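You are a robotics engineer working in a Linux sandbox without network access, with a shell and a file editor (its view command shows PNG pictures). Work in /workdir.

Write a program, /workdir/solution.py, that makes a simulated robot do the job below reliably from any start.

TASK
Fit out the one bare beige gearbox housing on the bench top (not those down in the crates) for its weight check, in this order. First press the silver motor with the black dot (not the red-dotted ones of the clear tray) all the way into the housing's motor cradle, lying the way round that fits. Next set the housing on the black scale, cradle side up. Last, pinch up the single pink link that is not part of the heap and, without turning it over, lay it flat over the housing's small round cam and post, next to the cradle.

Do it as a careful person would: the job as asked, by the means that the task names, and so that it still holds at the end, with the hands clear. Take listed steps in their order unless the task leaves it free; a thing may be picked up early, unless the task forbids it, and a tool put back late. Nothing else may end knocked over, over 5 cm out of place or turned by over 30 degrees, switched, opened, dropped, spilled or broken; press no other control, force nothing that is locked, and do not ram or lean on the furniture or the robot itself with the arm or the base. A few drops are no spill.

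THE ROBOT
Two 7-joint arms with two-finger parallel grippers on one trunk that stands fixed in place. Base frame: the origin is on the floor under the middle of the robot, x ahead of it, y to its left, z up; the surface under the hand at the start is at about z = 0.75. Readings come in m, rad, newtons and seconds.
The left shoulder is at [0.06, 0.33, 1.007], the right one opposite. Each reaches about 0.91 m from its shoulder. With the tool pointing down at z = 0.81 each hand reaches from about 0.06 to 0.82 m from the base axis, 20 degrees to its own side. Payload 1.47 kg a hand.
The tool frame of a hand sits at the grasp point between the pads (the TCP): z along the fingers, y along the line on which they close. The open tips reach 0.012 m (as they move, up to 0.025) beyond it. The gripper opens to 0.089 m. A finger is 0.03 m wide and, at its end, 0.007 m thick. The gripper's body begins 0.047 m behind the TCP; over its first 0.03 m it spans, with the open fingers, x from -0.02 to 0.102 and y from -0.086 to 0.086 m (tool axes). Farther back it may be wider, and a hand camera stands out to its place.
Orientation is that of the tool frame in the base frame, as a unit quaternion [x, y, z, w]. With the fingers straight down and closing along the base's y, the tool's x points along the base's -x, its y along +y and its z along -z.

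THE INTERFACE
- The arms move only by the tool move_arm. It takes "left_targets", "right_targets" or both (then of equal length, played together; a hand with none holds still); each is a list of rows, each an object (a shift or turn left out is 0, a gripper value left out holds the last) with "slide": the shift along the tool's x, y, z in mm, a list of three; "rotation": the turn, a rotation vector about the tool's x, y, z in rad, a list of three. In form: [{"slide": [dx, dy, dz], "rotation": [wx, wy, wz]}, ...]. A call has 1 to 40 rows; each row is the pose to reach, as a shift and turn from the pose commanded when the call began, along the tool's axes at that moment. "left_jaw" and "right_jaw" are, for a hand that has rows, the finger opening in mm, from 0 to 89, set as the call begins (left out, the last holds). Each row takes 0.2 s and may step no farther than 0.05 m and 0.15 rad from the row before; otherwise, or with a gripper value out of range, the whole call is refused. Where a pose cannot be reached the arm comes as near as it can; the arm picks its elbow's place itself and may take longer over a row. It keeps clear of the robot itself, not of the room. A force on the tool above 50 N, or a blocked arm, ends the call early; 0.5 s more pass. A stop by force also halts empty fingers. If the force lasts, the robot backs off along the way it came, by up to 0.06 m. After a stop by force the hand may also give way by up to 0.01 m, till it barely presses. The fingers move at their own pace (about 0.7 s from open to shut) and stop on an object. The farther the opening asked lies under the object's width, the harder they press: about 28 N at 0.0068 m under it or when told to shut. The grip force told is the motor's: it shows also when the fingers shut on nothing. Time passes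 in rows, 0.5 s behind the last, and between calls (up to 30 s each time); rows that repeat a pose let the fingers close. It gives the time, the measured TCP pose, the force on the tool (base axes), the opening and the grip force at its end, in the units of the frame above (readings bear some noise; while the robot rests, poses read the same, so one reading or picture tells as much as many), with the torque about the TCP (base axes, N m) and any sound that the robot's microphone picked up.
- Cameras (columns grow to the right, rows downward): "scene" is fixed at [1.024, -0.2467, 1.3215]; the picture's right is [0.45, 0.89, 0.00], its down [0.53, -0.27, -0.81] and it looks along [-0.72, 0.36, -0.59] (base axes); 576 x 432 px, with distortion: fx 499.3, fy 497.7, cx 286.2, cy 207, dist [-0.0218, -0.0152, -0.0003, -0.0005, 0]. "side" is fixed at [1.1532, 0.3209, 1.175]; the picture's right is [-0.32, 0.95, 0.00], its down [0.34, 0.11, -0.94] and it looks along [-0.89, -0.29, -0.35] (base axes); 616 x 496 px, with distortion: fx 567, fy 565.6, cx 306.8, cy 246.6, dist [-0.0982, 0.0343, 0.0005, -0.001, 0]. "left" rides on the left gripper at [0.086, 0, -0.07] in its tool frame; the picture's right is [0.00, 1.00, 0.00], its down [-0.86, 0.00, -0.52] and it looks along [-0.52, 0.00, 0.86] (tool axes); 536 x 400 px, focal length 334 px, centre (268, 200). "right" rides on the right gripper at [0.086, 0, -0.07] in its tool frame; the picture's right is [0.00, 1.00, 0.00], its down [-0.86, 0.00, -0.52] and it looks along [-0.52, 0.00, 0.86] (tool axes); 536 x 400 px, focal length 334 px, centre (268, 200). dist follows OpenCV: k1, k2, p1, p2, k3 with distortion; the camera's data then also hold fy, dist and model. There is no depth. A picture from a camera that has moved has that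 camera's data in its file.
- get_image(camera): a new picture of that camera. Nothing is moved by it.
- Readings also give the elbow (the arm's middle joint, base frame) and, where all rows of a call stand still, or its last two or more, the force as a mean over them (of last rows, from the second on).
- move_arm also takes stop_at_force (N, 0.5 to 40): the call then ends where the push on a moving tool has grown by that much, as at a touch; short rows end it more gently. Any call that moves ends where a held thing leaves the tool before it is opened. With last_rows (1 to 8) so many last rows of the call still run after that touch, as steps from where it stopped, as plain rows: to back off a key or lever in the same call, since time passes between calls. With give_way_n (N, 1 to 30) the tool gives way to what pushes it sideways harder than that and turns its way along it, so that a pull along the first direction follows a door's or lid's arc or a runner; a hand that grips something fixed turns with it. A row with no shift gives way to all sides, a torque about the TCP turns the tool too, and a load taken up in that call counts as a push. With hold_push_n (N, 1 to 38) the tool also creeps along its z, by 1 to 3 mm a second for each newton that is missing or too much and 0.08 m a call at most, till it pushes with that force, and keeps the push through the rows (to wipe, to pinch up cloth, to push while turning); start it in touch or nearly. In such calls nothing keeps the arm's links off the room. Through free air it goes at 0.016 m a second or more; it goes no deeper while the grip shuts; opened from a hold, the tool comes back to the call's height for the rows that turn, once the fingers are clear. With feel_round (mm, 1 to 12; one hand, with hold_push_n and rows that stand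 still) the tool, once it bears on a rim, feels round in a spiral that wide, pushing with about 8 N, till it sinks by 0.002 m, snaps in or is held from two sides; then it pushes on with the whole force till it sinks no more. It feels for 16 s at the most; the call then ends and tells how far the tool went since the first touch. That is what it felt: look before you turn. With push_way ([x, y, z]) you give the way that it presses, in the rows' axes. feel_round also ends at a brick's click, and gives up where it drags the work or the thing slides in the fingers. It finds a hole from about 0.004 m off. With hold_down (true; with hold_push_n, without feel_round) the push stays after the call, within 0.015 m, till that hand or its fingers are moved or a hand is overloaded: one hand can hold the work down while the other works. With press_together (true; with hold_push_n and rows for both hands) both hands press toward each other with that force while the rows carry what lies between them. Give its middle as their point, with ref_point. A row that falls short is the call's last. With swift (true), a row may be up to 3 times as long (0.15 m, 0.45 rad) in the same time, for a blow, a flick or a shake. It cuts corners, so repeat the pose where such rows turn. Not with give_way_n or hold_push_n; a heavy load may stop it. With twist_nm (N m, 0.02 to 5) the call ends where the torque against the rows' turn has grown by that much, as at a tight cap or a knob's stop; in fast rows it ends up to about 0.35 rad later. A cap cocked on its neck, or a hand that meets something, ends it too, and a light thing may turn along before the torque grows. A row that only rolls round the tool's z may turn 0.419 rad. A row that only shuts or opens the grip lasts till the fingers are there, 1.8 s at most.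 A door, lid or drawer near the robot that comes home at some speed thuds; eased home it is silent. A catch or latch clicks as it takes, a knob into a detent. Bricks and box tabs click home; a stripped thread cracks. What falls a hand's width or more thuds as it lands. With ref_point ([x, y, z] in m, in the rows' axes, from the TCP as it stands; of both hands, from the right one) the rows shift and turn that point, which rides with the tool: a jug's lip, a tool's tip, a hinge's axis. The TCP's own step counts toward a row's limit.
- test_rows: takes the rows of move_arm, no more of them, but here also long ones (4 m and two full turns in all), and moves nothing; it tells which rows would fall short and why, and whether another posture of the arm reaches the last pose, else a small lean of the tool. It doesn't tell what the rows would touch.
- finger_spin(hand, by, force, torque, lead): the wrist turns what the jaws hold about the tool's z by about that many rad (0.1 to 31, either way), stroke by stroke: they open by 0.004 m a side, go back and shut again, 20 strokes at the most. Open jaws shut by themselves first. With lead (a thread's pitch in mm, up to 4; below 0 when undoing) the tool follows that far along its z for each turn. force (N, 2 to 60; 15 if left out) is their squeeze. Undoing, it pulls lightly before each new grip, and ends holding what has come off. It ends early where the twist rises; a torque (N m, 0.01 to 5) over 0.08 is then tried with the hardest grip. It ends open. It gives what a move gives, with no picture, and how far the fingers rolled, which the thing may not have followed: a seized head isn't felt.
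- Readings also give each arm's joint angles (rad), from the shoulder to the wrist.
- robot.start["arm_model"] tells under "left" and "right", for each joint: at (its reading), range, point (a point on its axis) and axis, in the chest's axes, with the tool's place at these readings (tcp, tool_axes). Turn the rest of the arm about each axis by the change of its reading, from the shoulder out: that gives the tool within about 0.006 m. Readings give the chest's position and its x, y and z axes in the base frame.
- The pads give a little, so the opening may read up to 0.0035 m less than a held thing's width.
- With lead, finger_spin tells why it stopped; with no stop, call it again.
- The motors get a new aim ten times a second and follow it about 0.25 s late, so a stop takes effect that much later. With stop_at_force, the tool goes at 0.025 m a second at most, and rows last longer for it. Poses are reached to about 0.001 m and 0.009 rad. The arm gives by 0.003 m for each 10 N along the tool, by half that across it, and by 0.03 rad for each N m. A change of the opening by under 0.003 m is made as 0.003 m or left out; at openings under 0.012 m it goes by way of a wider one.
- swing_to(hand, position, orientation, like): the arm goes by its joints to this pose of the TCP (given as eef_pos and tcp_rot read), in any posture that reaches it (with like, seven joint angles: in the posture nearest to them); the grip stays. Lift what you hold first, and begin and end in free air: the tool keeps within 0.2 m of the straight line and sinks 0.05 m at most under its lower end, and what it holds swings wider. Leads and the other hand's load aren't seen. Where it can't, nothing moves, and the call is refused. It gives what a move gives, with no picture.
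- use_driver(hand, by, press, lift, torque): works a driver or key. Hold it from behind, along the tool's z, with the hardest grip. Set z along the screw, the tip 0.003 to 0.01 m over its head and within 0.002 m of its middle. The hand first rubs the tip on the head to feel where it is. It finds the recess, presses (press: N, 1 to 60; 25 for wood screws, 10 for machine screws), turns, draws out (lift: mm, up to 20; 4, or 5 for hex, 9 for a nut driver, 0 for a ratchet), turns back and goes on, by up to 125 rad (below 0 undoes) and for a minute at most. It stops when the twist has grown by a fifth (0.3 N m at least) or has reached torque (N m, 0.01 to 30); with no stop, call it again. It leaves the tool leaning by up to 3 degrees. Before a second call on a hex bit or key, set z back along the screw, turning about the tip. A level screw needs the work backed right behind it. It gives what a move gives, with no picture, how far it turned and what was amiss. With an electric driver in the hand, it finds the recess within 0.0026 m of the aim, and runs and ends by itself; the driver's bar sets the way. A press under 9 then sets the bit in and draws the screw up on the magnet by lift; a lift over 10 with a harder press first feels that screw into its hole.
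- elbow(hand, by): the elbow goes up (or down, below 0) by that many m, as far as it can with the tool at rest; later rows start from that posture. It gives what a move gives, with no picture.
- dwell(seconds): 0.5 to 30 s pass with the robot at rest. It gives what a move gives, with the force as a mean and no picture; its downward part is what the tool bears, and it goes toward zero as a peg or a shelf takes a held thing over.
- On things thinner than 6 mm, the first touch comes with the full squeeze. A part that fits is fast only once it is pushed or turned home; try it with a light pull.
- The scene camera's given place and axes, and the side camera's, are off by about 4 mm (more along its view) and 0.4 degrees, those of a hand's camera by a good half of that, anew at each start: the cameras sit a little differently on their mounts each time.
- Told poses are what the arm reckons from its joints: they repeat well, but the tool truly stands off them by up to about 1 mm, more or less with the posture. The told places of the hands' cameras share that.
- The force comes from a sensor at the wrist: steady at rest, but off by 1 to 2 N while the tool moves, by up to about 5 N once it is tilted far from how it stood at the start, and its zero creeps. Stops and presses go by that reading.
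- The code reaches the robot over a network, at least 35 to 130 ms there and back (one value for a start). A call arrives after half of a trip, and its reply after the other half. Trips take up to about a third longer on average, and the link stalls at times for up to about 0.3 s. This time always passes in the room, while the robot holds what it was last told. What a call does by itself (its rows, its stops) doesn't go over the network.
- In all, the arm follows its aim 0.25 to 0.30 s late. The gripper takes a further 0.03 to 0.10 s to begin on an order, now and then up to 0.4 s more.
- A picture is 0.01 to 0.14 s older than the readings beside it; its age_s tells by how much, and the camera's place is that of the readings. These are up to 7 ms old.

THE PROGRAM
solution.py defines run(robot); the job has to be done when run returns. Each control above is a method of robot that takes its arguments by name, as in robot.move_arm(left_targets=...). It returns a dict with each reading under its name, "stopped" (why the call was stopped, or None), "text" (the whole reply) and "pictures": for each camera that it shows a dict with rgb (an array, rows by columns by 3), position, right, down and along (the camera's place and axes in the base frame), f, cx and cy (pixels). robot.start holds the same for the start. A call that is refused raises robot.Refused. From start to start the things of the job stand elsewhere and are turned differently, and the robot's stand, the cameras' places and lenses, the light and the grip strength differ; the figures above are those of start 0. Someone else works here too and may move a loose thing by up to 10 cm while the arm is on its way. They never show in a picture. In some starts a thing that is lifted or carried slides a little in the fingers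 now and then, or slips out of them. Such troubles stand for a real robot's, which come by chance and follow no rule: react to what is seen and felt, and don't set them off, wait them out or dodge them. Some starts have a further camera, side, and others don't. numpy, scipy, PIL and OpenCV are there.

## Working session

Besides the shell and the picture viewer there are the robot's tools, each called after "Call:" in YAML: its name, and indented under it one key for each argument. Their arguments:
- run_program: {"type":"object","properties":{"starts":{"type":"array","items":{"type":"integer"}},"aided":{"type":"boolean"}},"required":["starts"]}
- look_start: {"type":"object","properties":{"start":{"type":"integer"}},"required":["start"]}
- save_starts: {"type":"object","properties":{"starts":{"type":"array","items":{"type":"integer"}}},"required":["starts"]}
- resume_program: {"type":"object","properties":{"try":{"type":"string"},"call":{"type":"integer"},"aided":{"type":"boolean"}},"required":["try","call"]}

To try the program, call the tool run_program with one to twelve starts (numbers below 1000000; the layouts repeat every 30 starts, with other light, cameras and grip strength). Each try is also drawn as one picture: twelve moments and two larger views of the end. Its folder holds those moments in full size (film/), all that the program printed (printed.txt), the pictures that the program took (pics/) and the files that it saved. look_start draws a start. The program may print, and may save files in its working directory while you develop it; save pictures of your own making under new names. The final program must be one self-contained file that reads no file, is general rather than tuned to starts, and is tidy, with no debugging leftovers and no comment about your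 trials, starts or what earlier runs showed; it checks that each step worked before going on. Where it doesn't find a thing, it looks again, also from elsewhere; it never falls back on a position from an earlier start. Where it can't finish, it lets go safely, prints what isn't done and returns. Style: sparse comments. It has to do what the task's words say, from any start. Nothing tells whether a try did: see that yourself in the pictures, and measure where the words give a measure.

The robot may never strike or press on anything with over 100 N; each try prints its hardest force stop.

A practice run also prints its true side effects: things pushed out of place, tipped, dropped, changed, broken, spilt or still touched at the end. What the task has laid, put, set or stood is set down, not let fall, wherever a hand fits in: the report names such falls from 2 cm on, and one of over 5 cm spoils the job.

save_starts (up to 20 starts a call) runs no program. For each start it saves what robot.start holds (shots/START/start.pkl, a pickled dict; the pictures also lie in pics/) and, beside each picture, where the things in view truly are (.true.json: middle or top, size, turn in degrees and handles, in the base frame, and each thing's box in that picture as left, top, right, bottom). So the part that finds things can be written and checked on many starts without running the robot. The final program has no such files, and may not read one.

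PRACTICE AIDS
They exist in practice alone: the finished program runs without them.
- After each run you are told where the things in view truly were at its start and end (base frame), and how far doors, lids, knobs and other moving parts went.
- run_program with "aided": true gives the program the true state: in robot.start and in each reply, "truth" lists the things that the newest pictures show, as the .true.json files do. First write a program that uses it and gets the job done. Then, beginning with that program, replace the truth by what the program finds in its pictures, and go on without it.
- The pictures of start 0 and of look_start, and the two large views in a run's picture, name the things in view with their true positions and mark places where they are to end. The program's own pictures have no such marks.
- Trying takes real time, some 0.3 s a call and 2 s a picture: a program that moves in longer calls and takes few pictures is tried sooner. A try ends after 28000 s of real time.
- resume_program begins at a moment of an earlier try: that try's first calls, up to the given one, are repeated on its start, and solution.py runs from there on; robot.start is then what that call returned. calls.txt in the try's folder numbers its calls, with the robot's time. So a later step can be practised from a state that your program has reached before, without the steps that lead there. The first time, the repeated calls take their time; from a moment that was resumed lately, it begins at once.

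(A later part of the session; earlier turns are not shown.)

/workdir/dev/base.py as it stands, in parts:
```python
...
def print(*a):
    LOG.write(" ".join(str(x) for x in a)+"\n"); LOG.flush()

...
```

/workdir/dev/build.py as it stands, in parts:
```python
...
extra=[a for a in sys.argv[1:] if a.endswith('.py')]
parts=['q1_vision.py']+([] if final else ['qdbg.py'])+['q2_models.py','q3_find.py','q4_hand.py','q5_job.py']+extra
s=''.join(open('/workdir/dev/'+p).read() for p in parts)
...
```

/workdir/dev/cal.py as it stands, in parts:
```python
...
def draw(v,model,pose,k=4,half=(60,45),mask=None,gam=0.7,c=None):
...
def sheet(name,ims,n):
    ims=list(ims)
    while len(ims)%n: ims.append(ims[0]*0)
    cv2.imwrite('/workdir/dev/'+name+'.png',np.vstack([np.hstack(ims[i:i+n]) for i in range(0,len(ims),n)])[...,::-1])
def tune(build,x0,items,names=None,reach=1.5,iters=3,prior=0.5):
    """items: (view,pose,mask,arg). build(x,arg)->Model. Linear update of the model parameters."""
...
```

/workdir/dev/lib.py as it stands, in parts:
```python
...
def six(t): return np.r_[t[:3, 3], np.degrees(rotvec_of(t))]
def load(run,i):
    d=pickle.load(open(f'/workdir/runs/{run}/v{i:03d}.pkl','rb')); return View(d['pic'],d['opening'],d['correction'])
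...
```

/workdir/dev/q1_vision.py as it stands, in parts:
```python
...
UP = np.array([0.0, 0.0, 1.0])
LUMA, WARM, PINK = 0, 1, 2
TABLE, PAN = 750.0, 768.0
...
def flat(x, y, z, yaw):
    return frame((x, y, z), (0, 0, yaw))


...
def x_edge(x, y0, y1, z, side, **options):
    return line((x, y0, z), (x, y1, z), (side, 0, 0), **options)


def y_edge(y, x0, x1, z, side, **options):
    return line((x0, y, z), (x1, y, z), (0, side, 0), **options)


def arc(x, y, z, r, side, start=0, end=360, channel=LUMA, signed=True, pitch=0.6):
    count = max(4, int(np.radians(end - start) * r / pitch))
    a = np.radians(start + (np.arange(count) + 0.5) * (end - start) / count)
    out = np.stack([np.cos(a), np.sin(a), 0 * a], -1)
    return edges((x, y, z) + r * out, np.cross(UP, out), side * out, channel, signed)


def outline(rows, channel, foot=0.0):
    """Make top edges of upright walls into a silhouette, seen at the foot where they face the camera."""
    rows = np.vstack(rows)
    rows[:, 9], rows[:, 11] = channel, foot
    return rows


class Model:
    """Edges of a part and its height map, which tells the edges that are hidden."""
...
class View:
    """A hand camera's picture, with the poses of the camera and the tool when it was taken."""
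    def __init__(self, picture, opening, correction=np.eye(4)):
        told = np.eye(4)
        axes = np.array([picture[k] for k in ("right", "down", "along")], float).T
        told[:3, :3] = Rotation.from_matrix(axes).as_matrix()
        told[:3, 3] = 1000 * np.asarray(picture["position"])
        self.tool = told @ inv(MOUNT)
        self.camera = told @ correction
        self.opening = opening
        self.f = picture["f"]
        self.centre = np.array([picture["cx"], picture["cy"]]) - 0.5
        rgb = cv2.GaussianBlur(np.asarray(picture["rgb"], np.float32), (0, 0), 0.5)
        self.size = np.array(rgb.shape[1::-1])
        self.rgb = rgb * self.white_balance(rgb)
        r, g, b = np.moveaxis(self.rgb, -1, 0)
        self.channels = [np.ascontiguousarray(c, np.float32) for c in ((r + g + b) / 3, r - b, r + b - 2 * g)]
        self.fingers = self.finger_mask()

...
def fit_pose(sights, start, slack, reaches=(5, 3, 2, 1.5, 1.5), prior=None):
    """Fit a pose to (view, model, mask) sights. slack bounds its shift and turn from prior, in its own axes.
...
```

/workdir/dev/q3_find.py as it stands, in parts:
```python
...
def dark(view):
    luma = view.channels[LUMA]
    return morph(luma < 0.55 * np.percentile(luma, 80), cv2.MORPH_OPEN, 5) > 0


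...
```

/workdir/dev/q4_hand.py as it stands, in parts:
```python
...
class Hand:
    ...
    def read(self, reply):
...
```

```bash
cd /workdir/runs/; echo == 21; cat 021_start21/log.txt | cut -c1-200 | tail -70; echo == 3; cut -c1-200 021_start3/log.txt | sed -n 1,110p
```

```text
== 21
step left [393.7 364.9 953.3] -54 jaw None 88.70 0.00 -0.20 
step left [330.5 429.4 950.5] 0 jaw None 88.70 0.10 -0.10 
step right [ 379.7 -249.7  874.8] 90 jaw None 88.70 0.00 -0.10 
step right [ 380.1 -250.2  824.8] 90 jaw None 88.70 0.00 -0.10 
step right [ 380.2 -250.1  825. ] 90 jaw 89 88.70 0.10 -0.20 
look 1 right
step right [ 380.2 -250.1  825. ] 90 jaw 20 19.60 0.10 -0.10 
look 2 right
RES calibrated right [ 1.55 -0.07 -2.15  0.01  0.04 -0.12] 0.94
step right [ 379.9 -250.8  875.6] 90 jaw None 19.60 0.10 0.40 
step right [ 548.8 -119.8  964.6] 0 jaw 89 88.30 0.00 0.00 
look 3 right
step right [ 502.6 -199.9  984.7] 0 jaw 89 88.30 0.00 -0.20 
look 4 right
step right [533.5 -59.6 885.5] 0 jaw 89 88.30 0.10 0.10 
look 5 right
step right [ 329.5 -429.8  950.3] 0 jaw None 88.30 0.00 -0.10 
step left [380.7 250.3 874.5] -90 jaw None 88.70 0.00 0.10 
step left [379.6 249.9 824.8] -90 jaw None 88.70 0.00 -0.10 
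step left [379.6 249.9 824.8] -90 jaw 89 88.70 0.00 -0.20 
look 6 left
step left [379.6 249.9 824.8] -90 jaw 20 19.60 0.00 -0.10 
look 7 left
RES calibrated left [ 0.29  0.98 -1.79 -0.02  0.1  -0.04] 0.96
step left [379.3 250.2 875.9] -90 jaw None 19.60 0.10 0.00 
step left [503.5  59.7 984.7] 0 jaw 89 88.30 0.10 -0.30 
look 8 left
step left [329.6 429.8 948.1] 0 jaw None 88.30 0.00 -0.10 
step right [363.6 -80.1 983.8] 0 jaw 89 88.30 0.00 0.00 
look 9 right
step right [ 533.2 -221.4  885.5] 0 jaw 89 88.30 0.00 0.10 
look 10 right
step right [413.3 -59.  885.1] 0 jaw 89 88.30 0.00 0.10 
look 11 right
step right [ 413.3 -220.1  884.5] 0 jaw 89 88.30 0.00 0.10 
look 12 right
step right [ 330.2 -429.7  950.4] 0 jaw None 88.30 0.10 -0.20 
step left [533.2 100.2 884.9] 0 jaw 89 88.30 0.10 -0.20 
look 13 left
step left [363.3 150.  985.7] 0 jaw 89 88.30 0.00 -0.30 
look 14 left
step left [412.7 100.1 884.9] 0 jaw 89 88.30 0.10 0.20 
look 15 left
step left [330.4 429.7 950.1] 0 jaw None 88.30 0.10 -0.30 
step right [292.2 -59.5 886.4] 0 jaw 89 88.30 0.00 0.00 
look 16 right
step right [ 293.  -220.6  884.4] 0 jaw 89 88.30 0.00 -0.10 
look 17 right
step right [ 330.6 -429.5  950.4] 0 jaw None 88.30 0.30 -0.10 
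step left [293.  100.  885.1] 0 jaw 89 88.30 0.00 -0.10 
look 18 left
step left [534.3 260.  885.9] 0 jaw 89 88.30 0.10 -0.20 
look 19 left
step left [362.9 330.3 985.1] 0 jaw 89 88.30 0.00 -0.30 
look 20 left
step left [413.1 260.4 885.3] 0 jaw 89 88.30 0.10 0.00 
look 21 left
step left [322.4 259.  885. ] 0 jaw 89 88.30 0.00 -0.10 
step left [319.2 259.6 885.8] 0 jaw 89 88.30 0.10 -0.10 
== 3
step left [364.3 397.8 980. ] -54 jaw None 88.70 0.00 -0.20 
step left [330.2 430.3 950.5] 0 jaw None 88.70 0.10 0.10 
step right [ 379.6 -249.9  874.8] 90 jaw None 88.70 0.10 0.00 
step right [ 379.8 -250.5  825.4] 90 jaw None 88.70 0.10 0.10 
step right [ 379.9 -250.5  825.5] 90 jaw 89 88.70 0.10 0.00 
look 1 right
step right [ 379.8 -250.5  825.5] 90 jaw 20 19.50 0.00 0.00 
look 2 right
RES calibrated right [-1.13 -0.71  4.12  0.02  0.15  0.06] 0.99
step right [ 380.  -250.5  874.9] 90 jaw None 19.50 0.00 0.10 
step right [ 548.6 -119.3  965.4] 0 jaw 89 88.70 0.10 -0.20 
look 3 right
step right [579.9 -60.6 964.9] 0 jaw 89 88.30 0.10 0.10 
look 4 right
RES scale [631.97 -64.19 768.     0.     0.     2.58]
step right [ 330.7 -430.6  947.6] 0 jaw None 88.30 0.00 0.10 
step left [380.5 249.7 874.7] -90 jaw None 88.70 0.00 0.10 
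step left [380.1 249.5 824.6] -90 jaw None 88.70 0.00 0.20 
step left [380.2 249.4 824.7] -90 jaw 89 88.70 0.20 0.00 
look 5 left
step left [380.2 249.4 824.7] -90 jaw 20 19.50 0.00 0.20 
look 6 left
RES calibrated left [ 1.16  1.11  2.41  0.26  0.07 -0.27] 0.95
step left [379.4 250.5 874.9] -90 jaw None 19.50 0.00 0.10 
step left [363.3 149.7 985.6] 0 jaw 89 88.30 0.10 0.00 
look 7 left
spot housing [0.81 0.27 0.21 0.23 0.18 0.76 0.27 0.13 0.15 0.18]
RES found housing [414.95 288.82 750.     0.     0.    21.51]
step left [414.  281.3 874.5] -68 jaw 68.00 67.60 0.10 -0.10 
step left [413.7 280.9 803.4] -68 jaw 68.00 67.60 0.00 -0.20 
look 8 left
follow housing [414.87 289.86 748.32   0.17   0.01  21.67] 0.88
RES seated? motor [-0.    0.03  1.53  9.63 -6.34 -0.35] 0.27
RES seated? link [ 2.59  0.19  0.   -0.02  0.   -0.61] 0.03
RES inspect [414.87 289.86 748.32   0.17   0.01  21.67] dict_values([False, np.False_, False])
step left [413.7 281.3 875.3] -68 jaw None 67.60 0.00 0.30 
step left [363.6 150.3 984.3] 0 jaw 89 88.30 0.10 0.00 
look 9 left
spot motor [0.98 0.45 0.37 0.42 0.38 0.31 0.42 0.48 0.29 0.34 0.36 0.4  0.4  0.39 0.38 0.37 0.35 0.31 0.4  0.37 0.82 0.35 0.82 0.37 0.45 0.36 0.38 0.4  0.43 0.27 0.44 0.38 0.32 0.41 0.34 0.3  0.33 0.3
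 0.36]
RES found motor [492.78  79.47 750.     0.     0.    89.96]
step left [493.7  79.7 874.5] 90 jaw 48.00 48.40 0.00 0.00 
step left [492.3  79.5 807.4] 90 jaw 48.00 48.40 0.10 0.20 
look 10 left
follow motor [493.37  79.97 748.65  -0.     0.    90.3 ] 0.90
step left [493.   80.2 780. ] 90 jaw None 48.40 0.00 0.20 
step left [493.1  80.2 780.3] 90 jaw 27.40 36.30 22.60 0.30 
look 11 left
RES picked motor 36.30 22.60 [-0.92 -0.21 -0.86 -0.   -0.    0.12] 0.92
step left [458.  160.4 785.4] 67 jaw None 36.30 22.80 -0.10 
look 12 left
hold [ 0.05 -0.01 -0.   -0.   -0.    0.21] 0.91
step left [426.8 227.7 804.7] 47 jaw None 27.60 0.00 0.10 stopped in row 13 (left hand): the held thing left the tool; the commanded pose is now the
look 13 left
hold [-1.59 -0.03  0.    0.   -0.    2.24] 0.02
RES TROUBLE the motor left the fingers
step left [426.  227.4 834.9] 47 jaw None 27.60 0.10 -0.30 
step left [427.  227.4 875.3] 47 jaw None 27.60 0.00 0.00 
step left [414.3 282.  874.3] -68 jaw 68.00 67.60 0.10 0.10 
step left [413.9 281.8 801.1] -68 jaw 68.00 67.60 0.10 0.00 
look 14 left
follow housing [414.78 290.22 748.39   0.21  -0.01  21.42] 0.88
RES seated? motor [-0.02  0.    2.32 12.48 -6.3  -0.15] 0.33
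RES seated? link [ 1.14  1.33  0.   -0.01 -0.    1.96] 0.02
RES inspect [414.78 290.22 748.39   0.21  -0.01  21.42] dict_values([False, np.False_, False])
step left [413.4 282.1 874.8] -68 jaw None 67.60 0.10 0.00 
step left [427.1 226.9 875.7] 48 jaw 48.00 47.70 0.00 0.00 
step left [426.4 227.  806.9] 47 jaw 48.00 47.70 0.00 0.30 
look 15 left
follow motor [430.41 226.39 749.72   0.    -0.    51.96] 0.20
spot motor [0.87 0.25 0.28 0.21 0.21 0.28 0.21 0.17 0.23 0.28 0.22 0.2  0.19 0.21 0.21 0.32 0.25 0.16 0.25 0.18]
step left [426.1 227.6 875.2] 47 jaw None 47.70 0.00 0.20 
step left [441.8 201.6 874. ] 46 jaw 48.00 47.70 0.10 0.00 
step left [441.2 202.9 806.9] 45 jaw 48.00 47.70 0.10 0.30 
look 16 left
follow motor [440.61 201.65 748.38   0.     0.    43.95] 0.98
step left [440.7 201.7 792.4] 45 jaw None 47.70 0.10 1.50 stopped in row 3 (left hand): the force on the tool changed by as much as was asked; the c
RES TROUBLE the fingers met something beside the motor
step left [440.4 201.8 822.7] 45 jaw None 47.70 0.10 -0.10 
step left [440.2 201.9 874.9] 45 jaw None 47.70 0.20 -0.10 
step left [414.2 283.6 874.3] -69 jaw 68.00 67.60 0.00 -0.10 
step left [413.8 281.7 801.9] -69 jaw 68.00 67.60 0.10 -0.10 
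look 17 left
follow housing [415.26 289.92 748.57   0.17  -0.03  21.39] 0.90
RES seated? motor [-0.02  0.01  2.33 11.91 -6.43  0.19] 0.34
RES seated? link [-0.45  0.95  0.   -0.01 -0.01  0.05] 0.03
RES inspect [415.26 289.92 748.57   0.17  -0.03  21.39] dict_values([False, np.False_, False])
step left [414.5 281.9 875. ] -68 jaw None 67.60 0.10 -0.10 
step left [440.8 201.1 875.2] 44 jaw 48.00 47.70 0.10 0.10 
step left [440.8 202.4 805.5] 44 jaw 48.00 47.70 0.00 0.00 
look 18 left
follow motor [440.59 201.64 748.5    0.    -0.    44.51] 0.99
step left [439.7 201.6 792.7] 44 jaw None 47.70 0.00 1.80 stopped in row 3 (left hand): the force on the tool changed by as much as was asked; the c
RES TROUBLE the fingers met something beside the motor
step left [440.4 201.9 822. ] 44 jaw None 47.70 0.10 -0.10 
step left [440.  202.  875.1] 44 jaw None 47.70 0.00 -0.30 
step left [415.2 281.5 875.4] -68 jaw 68.00 67.60 0.10 0.10 
step left [414.4 282.4 801.1] -68 jaw 68.00 67.60 0.10 0.10 
look 19 left
follow housing [414.77 290.11 748.33   0.2    0.01  21.25] 0.91
RES seated? motor [-0.02  0.    1.78 11.12 -2.12 -0.63] 0.28
RES seated? link [ 1.8   0.42  0.   -0.01  0.    0.5 ] 0.02
RES inspect [414.77 290.11 748.33   0.2    0.01  21.25] dict_values([False, np.False_, False])
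step left [414.  283.2 875.4] -68 jaw None 67.60 0.00 0.30 
step left [441.3 201.2 875.2] 45 jaw 48.00 47.70 0.10 -0.10 
step left [440. 202. 805.] 44 jaw 48.00 47.70 0.20 0.20 
look 20 left
follow motor [440.45 201.58 748.16   0.    -0.01  44.91] 0.97
step left [439.9 202.1 792.7] 45 jaw None 47.70 0.80 2.20 stopped in row 3 (left hand): the force on the tool changed by as much as was asked; the c
RES TROUBLE the fingers met something beside the motor
```

```bash
cd /workdir/runs/; for s in 0 2 1 4; do echo == $s; grep RES 021_start$s/log.txt | grep -v "RES ins "| cut -c1-200; grep -c "RES ins " 021_start$s/log.txt; done
```

```text
== 0
RES calibrated right [ 0.09 -0.11  0.07  0.08  0.1   0.16] 1.00
RES scale [581.19 -63.39 768.     0.     0.     1.81]
RES calibrated left [ 1.19 -0.99 -0.88  0.14  0.06 -0.12] 0.94
RES found housing [428.2  335.04 750.     0.     0.    81.25]
RES seated? motor [ 0.    0.02  1.23 10.68  0.36 -0.04] 0.37
RES seated? link [-2.08  0.07 -0.   -0.01  0.    0.98] 0.04
RES inspect [428.41 336.49 749.1    0.06   0.06  81.24] dict_values([False, np.False_, False])
RES found motor [443.44  80.36 750.     0.     0.    90.12]
RES picked motor 36.40 22.40 [ 0.38 -0.21 -0.54 -0.   -0.    0.27] 0.91
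RES seated? motor [ 0.01  0.01  0.94 -0.28  0.24 -0.02] 0.88
RES seated? link [-1.85 -1.56 -0.   -0.01  0.01  0.76] 0.02
RES inspect [429.61 337.42 749.3    0.07   0.07  81.39] dict_values([False, np.False_, False])
RES seated? motor [-0.   -0.01 -0.33  0.03  0.27  0.49] 0.91
RES seated? link [-1.81 -0.94 -0.   -0.    0.01  2.  ] 0.02
RES inspect [429.13 337.6  749.28   0.05   0.07  81.46] dict_values([np.True_, np.False_, False])
RES scale [581.9  -67.86 768.     0.     0.     3.99]
RES picked housing 52.00 23.50 [-0.02 -0.04 -0.31  0.14 -0.01 -0.24] 0.77
RES seated? motor [-0.01  0.   -0.6   0.29 -0.06  0.57] 0.87
RES seated? link [-2.14 -0.22 -0.   -0.01  0.01 -1.72] 0.06
RES inspect [ 582.14  -67.35  768.37   -0.01   -0.13 -175.97] dict_values([np.True_, np.True_, False])
RES found link [ 359.77   54.69  750.     -0.     -0.   -153.46]
RES picked link 29.10 24.20 [0.55 0.03 0.   0.02 0.   0.56] 0.87
RES seated? motor [-0.    0.   -0.37  0.04  0.07  0.62] 0.86
RES seated? link [ 0.27  0.86  0.    0.37 -0.08 -1.06] 0.79
RES inspect [ 582.35  -67.16  768.59   -0.04   -0.12 -175.95] dict_values([np.True_, np.True_, np.True_])
34
== 2
RES calibrated right [ 1.34  1.4  -3.35 -0.17  0.03  0.09] 0.98
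RES scale [ 580.19 -111.78  768.      0.      0.      0.43]
RES calibrated left [-0.89 -0.89  0.26 -0.1   0.17  0.05] 1.00
RES found housing [329.7  180.39 750.     0.     0.    31.54]
RES seated? motor [ 0.01  0.    1.59 11.74  0.94  0.64] 0.37
RES seated? link [-1.51 -0.37 -0.   -0.03 -0.02  7.63] 0.14
RES inspect [329.53 180.87 749.04   0.1    0.03  31.55] dict_values([False, np.False_, False])
RES found motor [442.04  29.97 750.     0.     0.    90.06]
RES picked motor 36.50 24.20 [ 0.38 -0.18 -0.56  0.01 -0.01 -0.54] 0.88
RES seated? motor [-0.   -0.    0.78 -0.49 -0.12 -0.08] 0.84
RES seated? link [ 0.03 -0.17 -0.    0.01 -0.01  9.97] 0.12
RES inspect [330.53 180.76 749.15   0.1    0.03  31.57] dict_values([False, np.False_, False])
RES seated? motor [ 0.   -0.   -0.39  0.07 -0.32 -0.31] 0.82
RES seated? link [-1.21  0.56 -0.   -0.04 -0.01 -0.18] 0.13
RES inspect [329.89 179.99 749.27   0.08  -0.02  31.25] dict_values([np.True_, np.False_, False])
RES scale [ 580.83 -114.23  768.      0.      0.      1.72]
RES picked housing 52.00 24.80 [-0.18  0.5  -0.25 -0.07  0.03  0.31] 0.78
RES seated? motor [ 0.03  0.   -0.4   0.15  0.    0.32] 0.82
RES seated? link [ 1.67 -0.04 -0.   -0.02  0.02 -5.35] 0.15
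RES inspect [ 580.42 -114.42  768.68   -0.03   -0.06 -178.49] dict_values([np.True_, np.True_, False])
RES found link [ 395.87  -67.12  750.     -0.     -0.   -157.74]
RES picked link 29.10 24.30 [ 0.61 -0.57 -0.   -0.   -0.   -0.05] 0.74
RES TROUBLE the link shifted in the fingers
RES seated? motor [ 0.01  0.   -0.44  0.19 -0.31  0.07] 0.89
RES seated? link [-0.67  0.38 -0.   -0.03 -0.01 -2.16] 0.19
RES inspect [ 580.86 -114.59  768.44   -0.      0.   -178.49] dict_values([np.True_, np.True_, False])
RES picked link 29.10 22.80 [ 0.16  1.67 -0.    0.    0.    1.09] 0.66
RES seated? motor [ 0.02  0.   -0.46  0.53 -0.26 -0.09] 0.84
RES seated? link [-0.    0.81  0.    0.18 -0.03 -1.01] 0.76
RES inspect [ 580.7  -114.58  768.56   -0.03   -0.14 -178.45] dict_values([np.True_, np.True_, np.True_])
58
== 1
RES calibrated right [ 1.85  3.38 -1.67 -0.03  0.1  -0.09] 1.00
RES scale [ 579.99 -113.53  768.      0.      0.      2.02]
RES calibrated left [ 1.51  1.29 -1.64 -0.01  0.12  0.08] 0.99
RES found housing [367.62 207.56 750.     0.     0.    61.2 ]
RES seated? motor [-0.01 -0.01  1.39 10.5  -1.08 -1.33] 0.28
RES seated? link [ 1.76 -0.21 -0.   -0.01  0.01 -2.65] 0.01
RES inspect [367.78 208.03 748.95   0.14   0.06  61.23] dict_values([False, np.False_, False])
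RES found motor [441.57  30.63 750.     0.     0.    89.36]
RES picked motor 36.40 17.00 [ 0.39 -0.21 -0.41  0.01 -0.01  0.08] 0.94
RES seated? motor [ 0.01  0.    0.75 -0.12  0.41  0.29] 0.97
RES seated? link [ 2.15  0.65  0.   -0.    0.01 -4.88] 0.03
RES inspect [367.91 207.69 748.94   0.13   0.05  61.06] dict_values([False, np.False_, False])
RES seated? motor [ 0.01  0.   -0.31  0.44 -0.11  0.1 ] 0.97
RES seated? link [ 1.92 -0.36 -0.   -0.01 -0.01  6.75] 0.03
RES inspect [369.36 208.68 748.87   0.15   0.07  61.03] dict_values([np.True_, np.False_, False])
RES scale [ 578.52 -109.63  768.      0.      0.      0.  ]
RES picked housing 52.00 17.10 [-0.18  0.82 -0.09  0.03  0.02  0.02] 0.78
RES picked housing 52.00 16.80 [-0.14  0.28 -0.69  0.01  0.01 -0.34] 0.79
RES seated? motor [ 0.02  0.   -0.47  0.07 -0.27  0.22] 0.89
RES seated? link [-0.98 -0.1  -0.    0.03 -0.03  7.12] 0.03
RES inspect [ 578.77 -108.97  768.59    0.01    0.03  179.74] dict_values([np.True_, np.True_, False])
RES found link [ 412.24 -102.59  750.      0.      0.    -56.65]
RES picked link 29.20 18.90 [ 0.68 -0.24  0.   -0.01 -0.   -0.76] 0.85
RES seated? motor [-0.01 -0.   -0.56 -0.22 -0.34  0.35] 0.89
RES seated? link [ 0.    1.06  0.    0.31 -0.24 -0.05] 0.75
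RES inspect [ 578.75 -108.92  768.29   -0.01    0.13  179.73] dict_values([np.True_, np.True_, np.True_])
38
== 4
RES calibrated right [ 0.96  0.42 -4.75  0.01  0.15  0.04] 1.00
RES scale [ 631.03 -159.64  768.      0.      0.     -0.02]
RES calibrated left [-1.71 -1.39  3.37  0.03  0.11  0.08] 0.99
RES found housing [399.1  187.85 750.     0.     0.   -81.79]
RES seated? motor [ 0.02 -0.03 -4.34 11.2  -0.05 -1.48] 0.21
RES seated? link [ 1.91  2.07 -0.    0.    0.    3.  ] 0.02
RES inspect [398.76 187.43 748.98   0.03  -0.03 -81.89] dict_values([False, np.False_, False])
RES found motor [491.96 -18.69 750.     0.     0.    89.53]
RES picked motor 36.50 22.40 [-0.73 -0.1  -0.62  0.    0.01 -0.3 ] 0.88
RES seated? motor [ 0.   -0.02  1.31  0.26  0.12  0.86] 0.86
RES seated? link [-0.78  1.55 -0.    0.    0.    1.39] 0.01
RES inspect [399.23 186.94 749.03   0.07  -0.02 -81.63] dict_values([False, np.False_, False])
RES seated? motor [ 0.   -0.02  0.01  0.36  0.19  0.56] 0.82
RES seated? link [-0.54 -1.64  0.    0.01 -0.01 -2.75] 0.02
RES inspect [399.07 186.94 749.17   0.06   0.01 -81.36] dict_values([np.True_, np.False_, False])
RES TROUBLE the left arm fell short of a pose
RES seated? motor [ 0.   -0.01 -0.03  0.23  0.3   0.66] 0.80
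RES seated? link [-0.45 -1.94  0.    0.   -0.   -0.37] 0.02
RES inspect [398.82 186.49 748.78   0.07  -0.02 -81.39] dict_values([np.True_, np.False_, False])
RES scale [ 629.7  -156.79  768.      0.      0.     -0.05]
RES picked housing 52.10 23.60 [-0.03  0.05 -0.61 -0.07  0.07 -0.42] 0.86
RES seated? motor [ 0.    0.   -0.49 -0.5   0.13  0.84] 0.92
RES seated? link [ 0.06 -1.06 -0.   -0.01  0.02 13.77] 0.06
RES inspect [ 629.48 -156.92  768.98   -0.05   -0.06  179.71] dict_values([np.True_, np.True_, False])
RES found link [418.99 -77.78 750.     0.     0.    75.43]
RES picked link 29.20 23.40 [ 0.09  1.32  0.    0.    0.01 -0.82] 0.81
RES seated? motor [-0.    0.   -0.58 -0.48 -0.11  0.35] 0.90
RES seated? link [ 0.16  0.72  0.    0.39 -0.09 -0.97] 0.70
RES inspect [ 629.31 -156.85  768.91   -0.08   -0.05  179.71] dict_values([np.True_, np.True_, np.True_])
63
```

```bash
cd /workdir/dev; cat lib.py v1.py; cat > s1.py <<'E'
from lib import *
import sys
ims=[]
for run,i in [('021_start21',3),('021_start21',4),('021_start4',3),('021_start4',4),('021_start1',3),('021_start3',4)]:
    d=pickle.load(open('../runs/%s/v%03d.pkl'%(run,i),'rb'))
    v=View(d['pic'],d['opening'],d['correction'])
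    im=np.asarray(d['pic']['rgb']).copy()
    m=dark(v)&~v.fingers
    cs,_=cv2.findContours(m.astype(np.uint8),cv2.RETR_EXTERNAL,cv2.CHAIN_APPROX_SIMPLE)
    cv2.drawContours(im,cs,-1,(255,0,0),1)
    ims.append(im)
cv2.imwrite('a.png',np.vstack([np.hstack(ims[:3]),np.hstack(ims[3:])])[...,::-1])
E
python s1.py
```

```text
import pickle,json,time,sys
def log(*a): pass
for f in ('q1_vision','q2_models','q3_find'): exec(open(f'/workdir/dev/{f}.py').read())
np.set_printoptions(precision=2,suppress=True,linewidth=160)
def six(t): return np.r_[t[:3, 3], np.degrees(rotvec_of(t))]
def load(run,i):
    d=pickle.load(open(f'/workdir/runs/{run}/v{i:03d}.pkl','rb')); return View(d['pic'],d['opening'],d['correction'])
s=open('/workdir/dev/cal.py').read(); exec(s[s.index('def draw'):s.index('def tune')])
from cal import *
import sys
run=sys.argv[1]; k=float(sys.argv[2]); n=int(sys.argv[3])
ims=[]
for i in map(int,sys.argv[4:]):
    v=load(run,i); c=v.project(apply(v.tool,(0,0,30)))
    h=(300/k,225/k)
    M=np.array([[1/k,0,c[0]-h[0]],[0,1/k,c[1]-h[1]]])
    im=cv2.warpAffine((255*(v.rgb.clip(0,255)/255)**.65).astype(np.uint8),M,(600,450),flags=cv2.INTER_CUBIC|cv2.WARP_INVERSE_MAP)
    cv2.putText(im,str(i),(5,20),0,.7,(255,255,0),2); ims.append(im)
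sheet('a',ims,n)
```

View /workdir/dev/a.png

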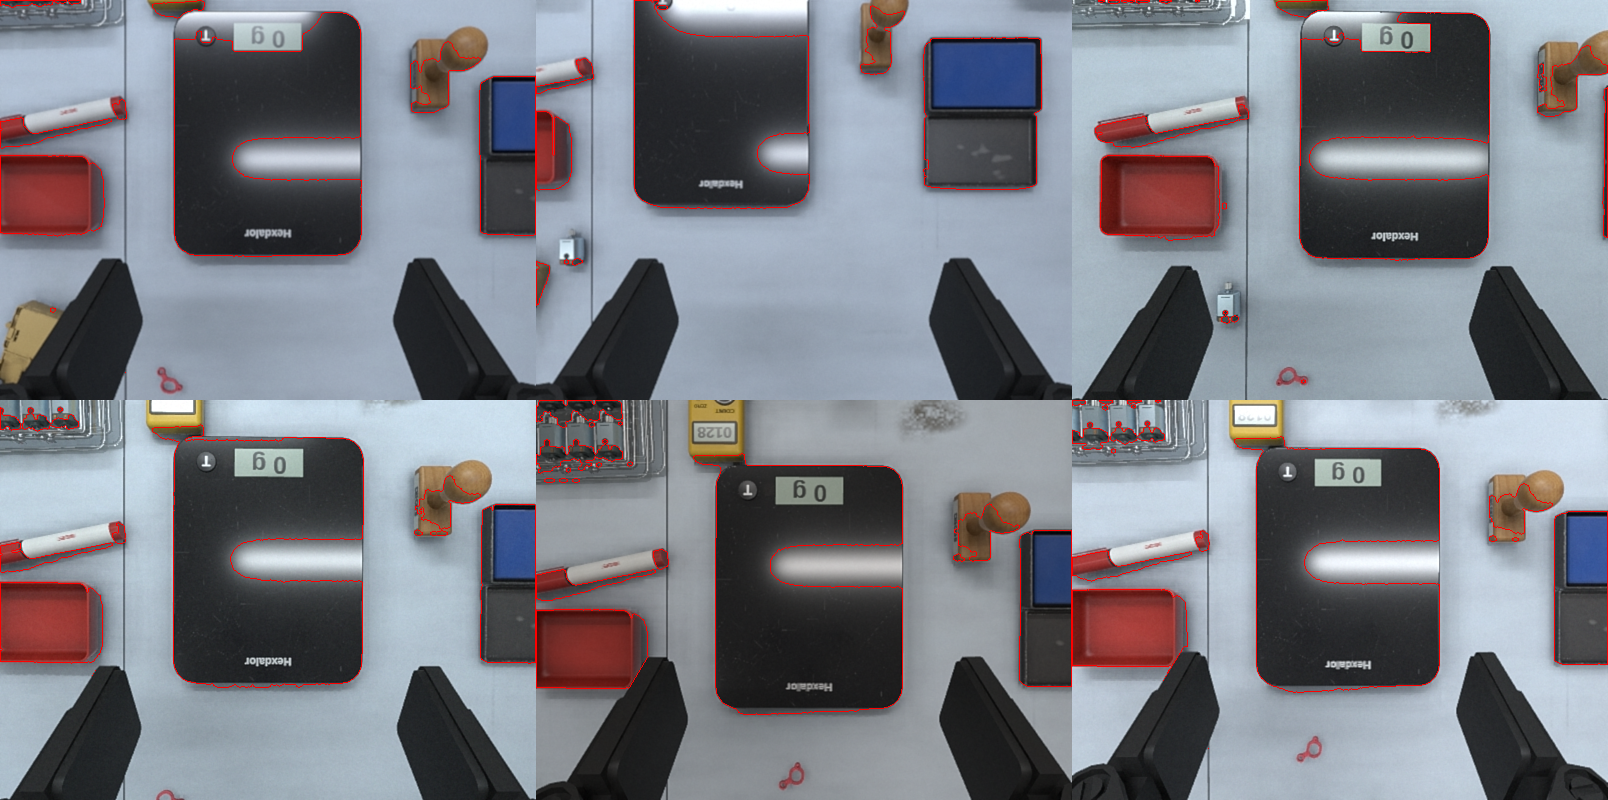

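```bash
cd /workdir/runs; grep -B8 "RES TROUBLE" 021_start4/log.txt | cut -c1-150; grep -B14 -A12 "RES TROUBLE" 021_start2/log.txt | cut -c1-150; for s in 0 1 2 4; do tail -22 021_start$s/log.txt | cut -c1-120 | head -12; echo; done; sed -n '/def draw/,$p' ../dev/cal.py
```

```text
step left [532.9 260.1 887.1] 0 jaw 89 88.80 0.00 0.40 
look 50 left
step left [362.7 329.1 984.9] 0 jaw 89 88.80 0.00 0.20 
look 51 left
step left [413.3 260.6 886.4] 0 jaw 89 88.80 0.10 0.10 
look 52 left
step left [321.1 259.5 885.6] 0 jaw 89 88.80 0.10 0.30 
step left [319.3 259.3 885.7] 0 jaw 89 88.80 0.10 0.30 
RES TROUBLE the left arm fell short of a pose
RES ins [ 0.03 -0.45  4.62] aim [ 0.  -0.1] turn 0.32 push 0.50 
step right [ 566.9 -130.4  812.3] -69 jaw None 29.10 24.50 0.00 
look 51 right
hold [-0.05  0.15  0.   -0.   -0.01  0.56] 0.65
follow housing [ 580.99 -114.08  768.49   -0.03   -0.08 -178.35] 0.83
RES ins [-0.07  0.91  4.88] aim [ 0.  -0.1] turn -0.64 push 0.30 
step right [ 567.3 -129.9  812.4] -69 jaw None 29.10 24.10 0.10 
look 52 right
hold [ 0.15  0.13 -0.   -0.01 -0.    0.09] 0.79
follow housing [ 580.64 -114.39  768.5    -0.02   -0.11 -178.27] 0.83
RES ins [-0.36 -0.4   4.67] aim [ 0.  -0.1] turn -0.16 push 0.40 
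step right [ 567.2 -130.1  811.7] -69 jaw None 29.10 23.80 -0.10 
look 53 right
hold [ 0.63 -1.75  0.   -0.   -0.   -2.75] 0.81
RES TROUBLE the link shifted in the fingers
step right [ 521.8 -138.1  818.5] -69 jaw None 29.10 23.60 0.00 
step right [ 522.1 -137.7  793. ] -69 jaw None 29.10 24.20 0.30 stopped in row 20 (right hand): the force on the tool changed by as much as was asked;
step right [ 522.2 -137.7  793. ] -69 jaw 36.00 36.50 0.00 0.20 
step right [ 521.1 -137.6  820.5] -69 jaw None 36.50 0.00 -0.20 
step right [ 521.4 -137.3  874.6] -69 jaw None 36.50 0.20 0.00 
step right [ 570.4 -113.9  874.3] 57 jaw None 36.50 0.00 -0.10 
step right [ 583.1 -106.9  875.9] 92 jaw 68.00 68.50 0.10 0.10 
step right [ 584.2 -107.8  820.4] 92 jaw 68.00 68.50 0.10 0.10 
look 54 right
follow housing [ 580.86 -114.59  768.44   -0.      0.   -178.49] 0.76
RES seated? motor [ 0.01  0.   -0.44  0.19 -0.31  0.07] 0.89
RES seated? link [-0.67  0.38 -0.   -0.03 -0.01 -2.16] 0.19
step right [569.  -83.3 810.5] 112 jaw None 29.10 24.30 -0.40 
look 66 right
hold [ 0.07 -0.08  0.    0.01 -0.    0.89] 0.70
follow housing [ 582.54  -67.79  768.21    0.09    0.04 -175.87] 0.75
RES ins [ 0.07 -0.1   2.7 ] aim [0. 0.] turn -0.43 push 0.20 
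step right [569.3 -83.7 809.4] 112 jaw None 29.10 24.10 -0.10 
look 67 right
hold [ 0.03  0.13  0.    0.01  0.   -0.07] 0.72
follow housing [ 582.32  -67.6   768.37    0.03    0.02 -175.81] 0.68
RES ins [0.03 0.3  1.56] aim [0. 0.] turn 0.58 push 0.50 
step right [569.2 -83.5 808. ] 112 jaw None 29.10 24.10 -0.10 stopped in row 4 (right hand): the force on the tool chang
step right [569.1 -83.4 808. ] 112 jaw 34.20 34.40 0.00 -0.30 

look 70 right
hold [-0.04 -0.08  0.   -0.01 -0.01  0.32] 0.70
follow housing [ 578.45 -108.77  768.73    0.02    0.07  179.95] 0.92
RES ins [ 0.12 -0.14  2.71] aim [ 0.2 -0.1] turn 0.17 push 0.60 
step right [ 564.5 -123.8  809.5] -71 jaw None 29.20 18.60 0.20 
look 71 right
hold [ 0.1  -0.17  0.   -0.01 -0.01  0.52] 0.77
follow housing [ 578.23 -108.47  768.93    0.02    0.06  179.99] 0.92
RES ins [ 0.2  -0.29  1.52] aim [ 0.2 -0.1] turn 0.05 push 0.30 
step right [ 564.8 -123.7  808.2] -71 jaw None 29.20 19.00 0.40 stopped in row 4 (right hand): the force on the tool cha
step right [ 564.9 -123.7  808.3] -71 jaw 34.20 34.30 0.00 0.10 
step right [ 564.7 -123.5  828.8] -71 jaw None 34.30 0.00 0.50 

step right [ 566.4 -128.9  810.5] 109 jaw None 29.10 22.30 -0.10 
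look 93 right
hold [-0.08 -0.11  0.   -0.   -0.   -0.17] 0.65
follow housing [ 580.58 -115.04  768.38    0.09    0.03 -178.48] 0.66
RES ins [-0.04  0.05  2.32] aim [0.1 0. ] turn 0.12 push -0.10 
step right [ 566.6 -129.   809.2] 109 jaw None 29.10 22.80 0.00 
look 94 right
hold [-0.27 -0.04 -0.   -0.01  0.   -0.45] 0.67
follow housing [ 580.58 -115.13  768.34    0.07    0.04 -178.5 ] 0.69
RES ins [-0.12  0.16  1.15] aim [0.1 0. ] turn 0.37 push 0.00 
step right [ 567.1 -128.7  808.3] 109 jaw None 29.10 22.30 0.30 stopped in row 4 (right hand): the force on the tool cha
step right [ 566.  -128.4  808.3] 109 jaw 34.20 34.40 0.10 0.10 

step right [ 613.8 -172.   810.9] 109 jaw None 29.20 23.40 0.00 
look 113 right
hold [0.05 0.2  0.   0.   0.   1.36] 0.64
follow housing [ 629.47 -158.27  768.59    0.06   -0.03  179.28] 0.81
RES ins [-0.1   0.17  2.62] aim [0.  0.2] turn -1.08 push -0.30 
step right [ 613.8 -171.8  809.6] 109 jaw None 29.20 22.30 0.20 
look 114 right
hold [-0.02  0.23  0.    0.   -0.    0.9 ] 0.64
follow housing [ 629.17 -158.08  768.64   -0.14   -0.03  179.8 ] 0.70
RES ins [-0.17  0.16  1.4 ] aim [0.  0.2] turn -0.10 push -0.10 
step right [ 614.  -171.6  808.9] 109 jaw None 29.20 23.30 0.60 stopped in row 4 (right hand): the force on the tool cha
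step right [ 614.1 -171.6  808.9] 109 jaw 34.20 34.30 0.00 0.10 

def draw(v,model,pose,k=4,half=(60,45),mask=None,gam=0.7,c=None):
    rows=model.seen_from(apply(inv(pose),v.camera[:3,3])); uv=v.project(apply(pose,rows[:,:3]))
    if c is None: c=np.median(uv,0)
    x0,y0=int(c[0]-half[0]),int(c[1]-half[1])
    M=np.array([[1/k,0,x0+0.5/k-0.5],[0,1/k,y0+0.5/k-0.5]])
    im=cv2.warpAffine((255*(v.rgb.clip(0,255)/255)**gam).astype(np.uint8),M,(int(2*half[0]*k),int(2*half[1]*k)),flags=cv2.INTER_CUBIC|cv2.WARP_INVERSE_MAP)
    cov=v.covered(v.fingers if mask is None else mask,uv)
    for p,cv_,ch in zip(uv,cov,rows[:,9]):
        q=(p-[x0,y0]+0.5)*k-0.5
        cv2.circle(im,tuple(np.round(q*16).astype(int).tolist()),20,(255,0,255) if cv_ else [(0,255,0),(0,255,255),(0,80,255)][int(ch)],-1,cv2.LINE_AA,4)
    return im
def sheet(name,ims,n):
    ims=list(ims)
    while len(ims)%n: ims.append(ims[0]*0)
    cv2.imwrite('/workdir/dev/'+name+'.png',np.vstack([np.hstack(ims[i:i+n]) for i in range(0,len(ims),n)])[...,::-1])
def tune(build,x0,items,names=None,reach=1.5,iters=3,prior=0.5):
    """items: (view,pose,mask,arg). build(x,arg)->Model. Linear update of the model parameters."""
    x=np.array(x0,float)
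    for it in range(iters):
        J=[];e=[];w=[]
        for v,pose,mask,arg in items:
            eye=apply(inv(pose),v.camera[:3,3]); m=build(x,arg); n=len(m.rows)
            def allrows(m):
                h=m.height; m.height=None; r=m.seen_from(eye); m.height=h; return r
            full=allrows(m); rows,found,across,wt=match_edges(v,m.seen_from(eye),pose,reach,mask)
            if not len(rows): continue
            idx=np.abs(rows[:,None,:9]-full[None,:,:9]).sum(2).argmin(1)
            def err(r): return np.sum((v.project(apply(pose,r[idx,:3]))-found)*across,1)
            e0=err(full); Jk=[]
            for i in range(len(x)):
                xx=x.copy(); xx[i]+=1e-6; Jk.append((err(allrows(build(xx,arg)))-e0)/1e-6)
            J.append(np.array(Jk).T); e.append(e0); w.append(wt)
        J=np.vstack(J); e=np.hstack(e); w=np.hstack(w); d=np.zeros(len(x))
        for sc in (1,0.7,0.5,0.4):
            ww=w/(1+((e+J@d)/sc)**2)**2
            d=-np.linalg.solve(J.T@(ww[:,None]*J)+np.eye(len(x))/prior**2*0.3,J.T@(ww*e)+(x-x0)/prior**2*0.3)
        x+=d
    print('med err px %.3f'%np.median(np.abs(e[w>0.3])), dict(zip(names or range(len(x)),x.round(2).tolist())))
    return x
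exec(open('/workdir/dev/p2_models.py').read())
def fingercal(run,pre):
    S=[]
    for a,w in ((89,88.8),(20,20)):
        u=View(raw(run,pre+str(a))['pic'],w); u.camera=MOUNT.copy(); S.append((u,finger_model(w),u.fingers&False))
    T,q=fit_pose(S,np.eye(4),[1.5,1.5,1.5,.004,.004,.004],reaches=(12,6,3,1.5,1.5))
    return inv(MOUNT)@inv(T)@MOUNT
def load(run,i):
    d=pickle.load(open(f'/workdir/runs/{run}/v{i:03d}.pkl','rb')); return View(d['pic'],d['opening'],d['correction'])
def six(t): return np.r_[t[:3, 3], np.degrees(rotvec_of(t))]
```

```bash
cd /workdir/dev; python - <<'E'
import re
s=open('q1_vision.py').read()
s=s.replace("LUMA, WARM, PINK = 0, 1, 2","LUMA, WARM, PINK, DARK = range(4)")
s=s.replace("""        self.channels = [np.ascontiguousarray(c, np.float32) for c in ((r + g + b) / 3, r - b, r + b - 2 * g)]
""","""        luma = (r + g + b) / 3
        self.channels = [np.ascontiguousarray(c, np.float32) for c in (luma, r - b, r + b - 2 * g, -luma)]
""")
open('q1_vision.py','w').write(s)
s=open('cal.py').read()
s=s.replace("[(0,255,0),(0,255,255),(0,80,255)]","[(0,255,0),(0,255,255),(0,80,255),(255,255,0)]")
open('cal.py','w').write(s)
E
cat > s2.py <<'E'
from lib import *
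def build(x,arg=None):
    x0,x1,w,r,d0,d1,dw=x
    return Model([outline([x_edge(x0,-w+r,w-r,18,1,pitch=5),x_edge(x1,-w+r,w-r,18,-1,pitch=5),y_edge(-w,x0+22,x1-22,18,1,pitch=5.1),y_edge(w,x0+22,x1-22,18,-1,pitch=5.1),
      arc(x0+r,-w+r,18,r,-1,180,270,pitch=5),arc(x0+r,w-r,18,r,-1,90,180,pitch=5),arc(x1-r,w-r,18,r,-1,0,90,pitch=5),arc(x1-r,-w+r,18,r,-1,270,360,pitch=5)],DARK,3),
      x_edge(d0,-28,28,18,1,pitch=3),x_edge(d1,-28,28,18,-1,pitch=3),y_edge(-dw,96,116,18,1,pitch=3),y_edge(dw,96,116,18,-1,pitch=3)])
x=[-92,128,85,21,93.5,118,30.5]
L=[('021_start21',3,627,-120),('021_start21',4,627,-120),('021_start4',3,627,-170),('021_start4',4,627,-170),('021_start1',3,577,-120),('021_start3',4,627,-70),('021_start0',3,577,-70),('021_start2',3,577,-120)]
for it in range(2):
    items=[];ims=[]
    for run,i,px,py in L:
        v=load(run,i); m=build(x)
        p,q=fit_pose([(v,m,v.fingers)],flat(px,py,750,0),(5,5,1.5,.002,.002,.3),(6,4,2.5,1.5,1.5))
        print(six(p)-[px,py,750,0,0,0],q); items.append((v,flat(px,py,750,0) if 0 else p,v.fingers,None)); ims.append(draw(v,m,p,k=1.5,half=(130,140)))
    x=tune(build,x,items,reach=3,prior=3)
sheet('a',ims,4)
E
python s2.py
```

```text
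[-0.17 -0.22 -3.16 -0.    0.03  0.11] 0.82452524
[-0.39  0.19 -2.66 -0.02  0.   -0.01] 0.77200234
[ 0.27  1.63 -2.56 -0.01 -0.01 -0.43] 0.90908736
[ 0.55  1.69 -1.45  0.03 -0.02 -0.43] 0.8888889
[-0.68  0.52 -2.4   0.02  0.02 -0.09] 0.88383836
[ 0.83  1.03 -2.53 -0.01  0.01 -0.03] 0.8888889
[-0.08  0.6  -3.01 -0.02 -0.02  0.03] 0.9453552
[-0.06 -0.24 -3.23 -0.01 -0.01 -0.04] 0.82828283Traceback (most recent call last):
  File "/workdir/dev/s2.py", line 15, in <module>
    x=tune(build,x,items,reach=3,prior=3)
      ^^^^
NameError: name 'tune' is not defined. Did you mean: 'tuple'?
```

View /workdir/dev/a.png

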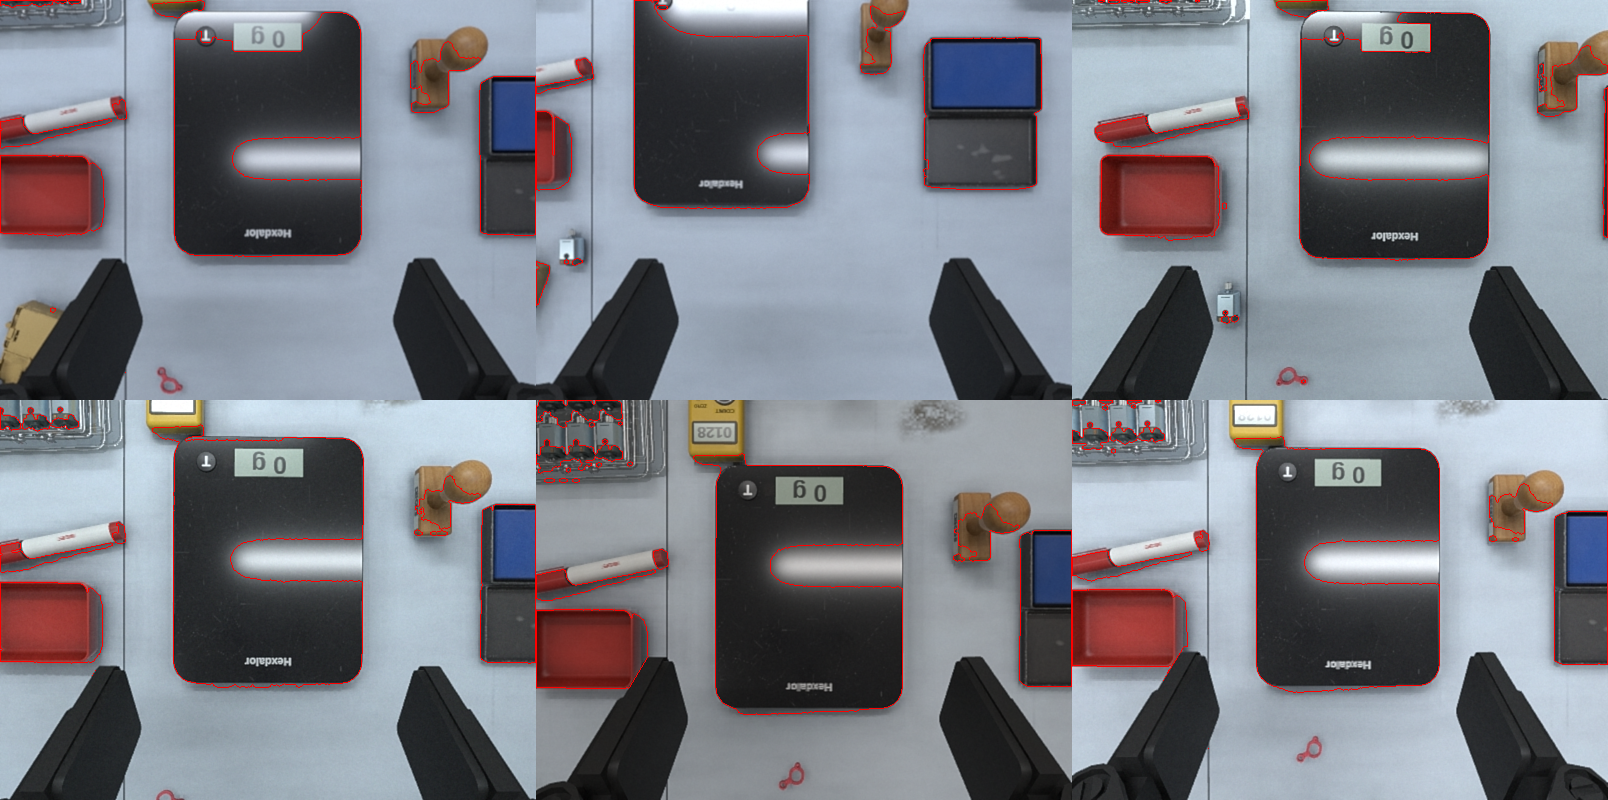

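```bash
cd /workdir/dev; sed -i "s/s.index('def tune')/s.index('exec(open(\\\\'\/workdir\/dev\/p2_models')/" lib.py; tail -1 lib.py; sed -i 's/(5,5,1.5,.002,.002,.3)/(5,5,0.01,.002,.002,.3)/' s2.py; python s2.py
```

```text
s=open('/workdir/dev/cal.py').read(); exec(s[s.index('def draw'):s.index('exec(open(\'/workdir/dev/p2_models')])
[ 0.57  0.45 -0.    0.    0.01 -0.1 ] 0.39506716
[-0.34 -1.14 -0.   -0.01 -0.02 -0.1 ] 0.56589144
[-0.47  2.48 -0.    0.01  0.01 -1.02] 0.48962533
[ 0.07  1.97 -0.    0.01  0.04 -0.69] 0.5898755
[-2.17 -0.07 -0.   -0.    0.    0.03] 0.62799037
[ 0.18  1.6  -0.    0.02  0.02 -0.34] 0.48989898
[-1.11  0.81 -0.   -0.01  0.   -0.2 ] 0.655147
[-1.63 -0.8  -0.   -0.    0.01  0.37] 0.52674454
med err px 0.408 {0: -91.68, 1: 128.31, 2: 84.7, 3: 21.87, 4: 93.18, 5: 117.67, 6: 30.33}
[-1.71  0.17 -0.    0.    0.03 -0.1 ] 0.49149114
[-0.7  -0.77 -0.   -0.03  0.    0.02] 0.78625953
[-0.66  2.15 -0.    0.04  0.03 -0.77] 0.7121212
[-0.32  1.74 -0.    0.03 -0.01 -0.5 ] 0.8333333
[-1.88  0.31 -0.   -0.    0.02 -0.05] 0.75252527
[ 0.03  1.3  -0.   -0.   -0.01 -0.19] 0.82323235
[-0.99  0.54 -0.   -0.01  0.04 -0.13] 0.66449106
[-1.33  0.02  0.   -0.   -0.02 -0.11] 0.6229511
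med err px 0.256 {0: -90.13, 1: 128.27, 2: 84.38, 3: 20.39, 4: 93.14, 5: 117.65, 6: 30.28}
```

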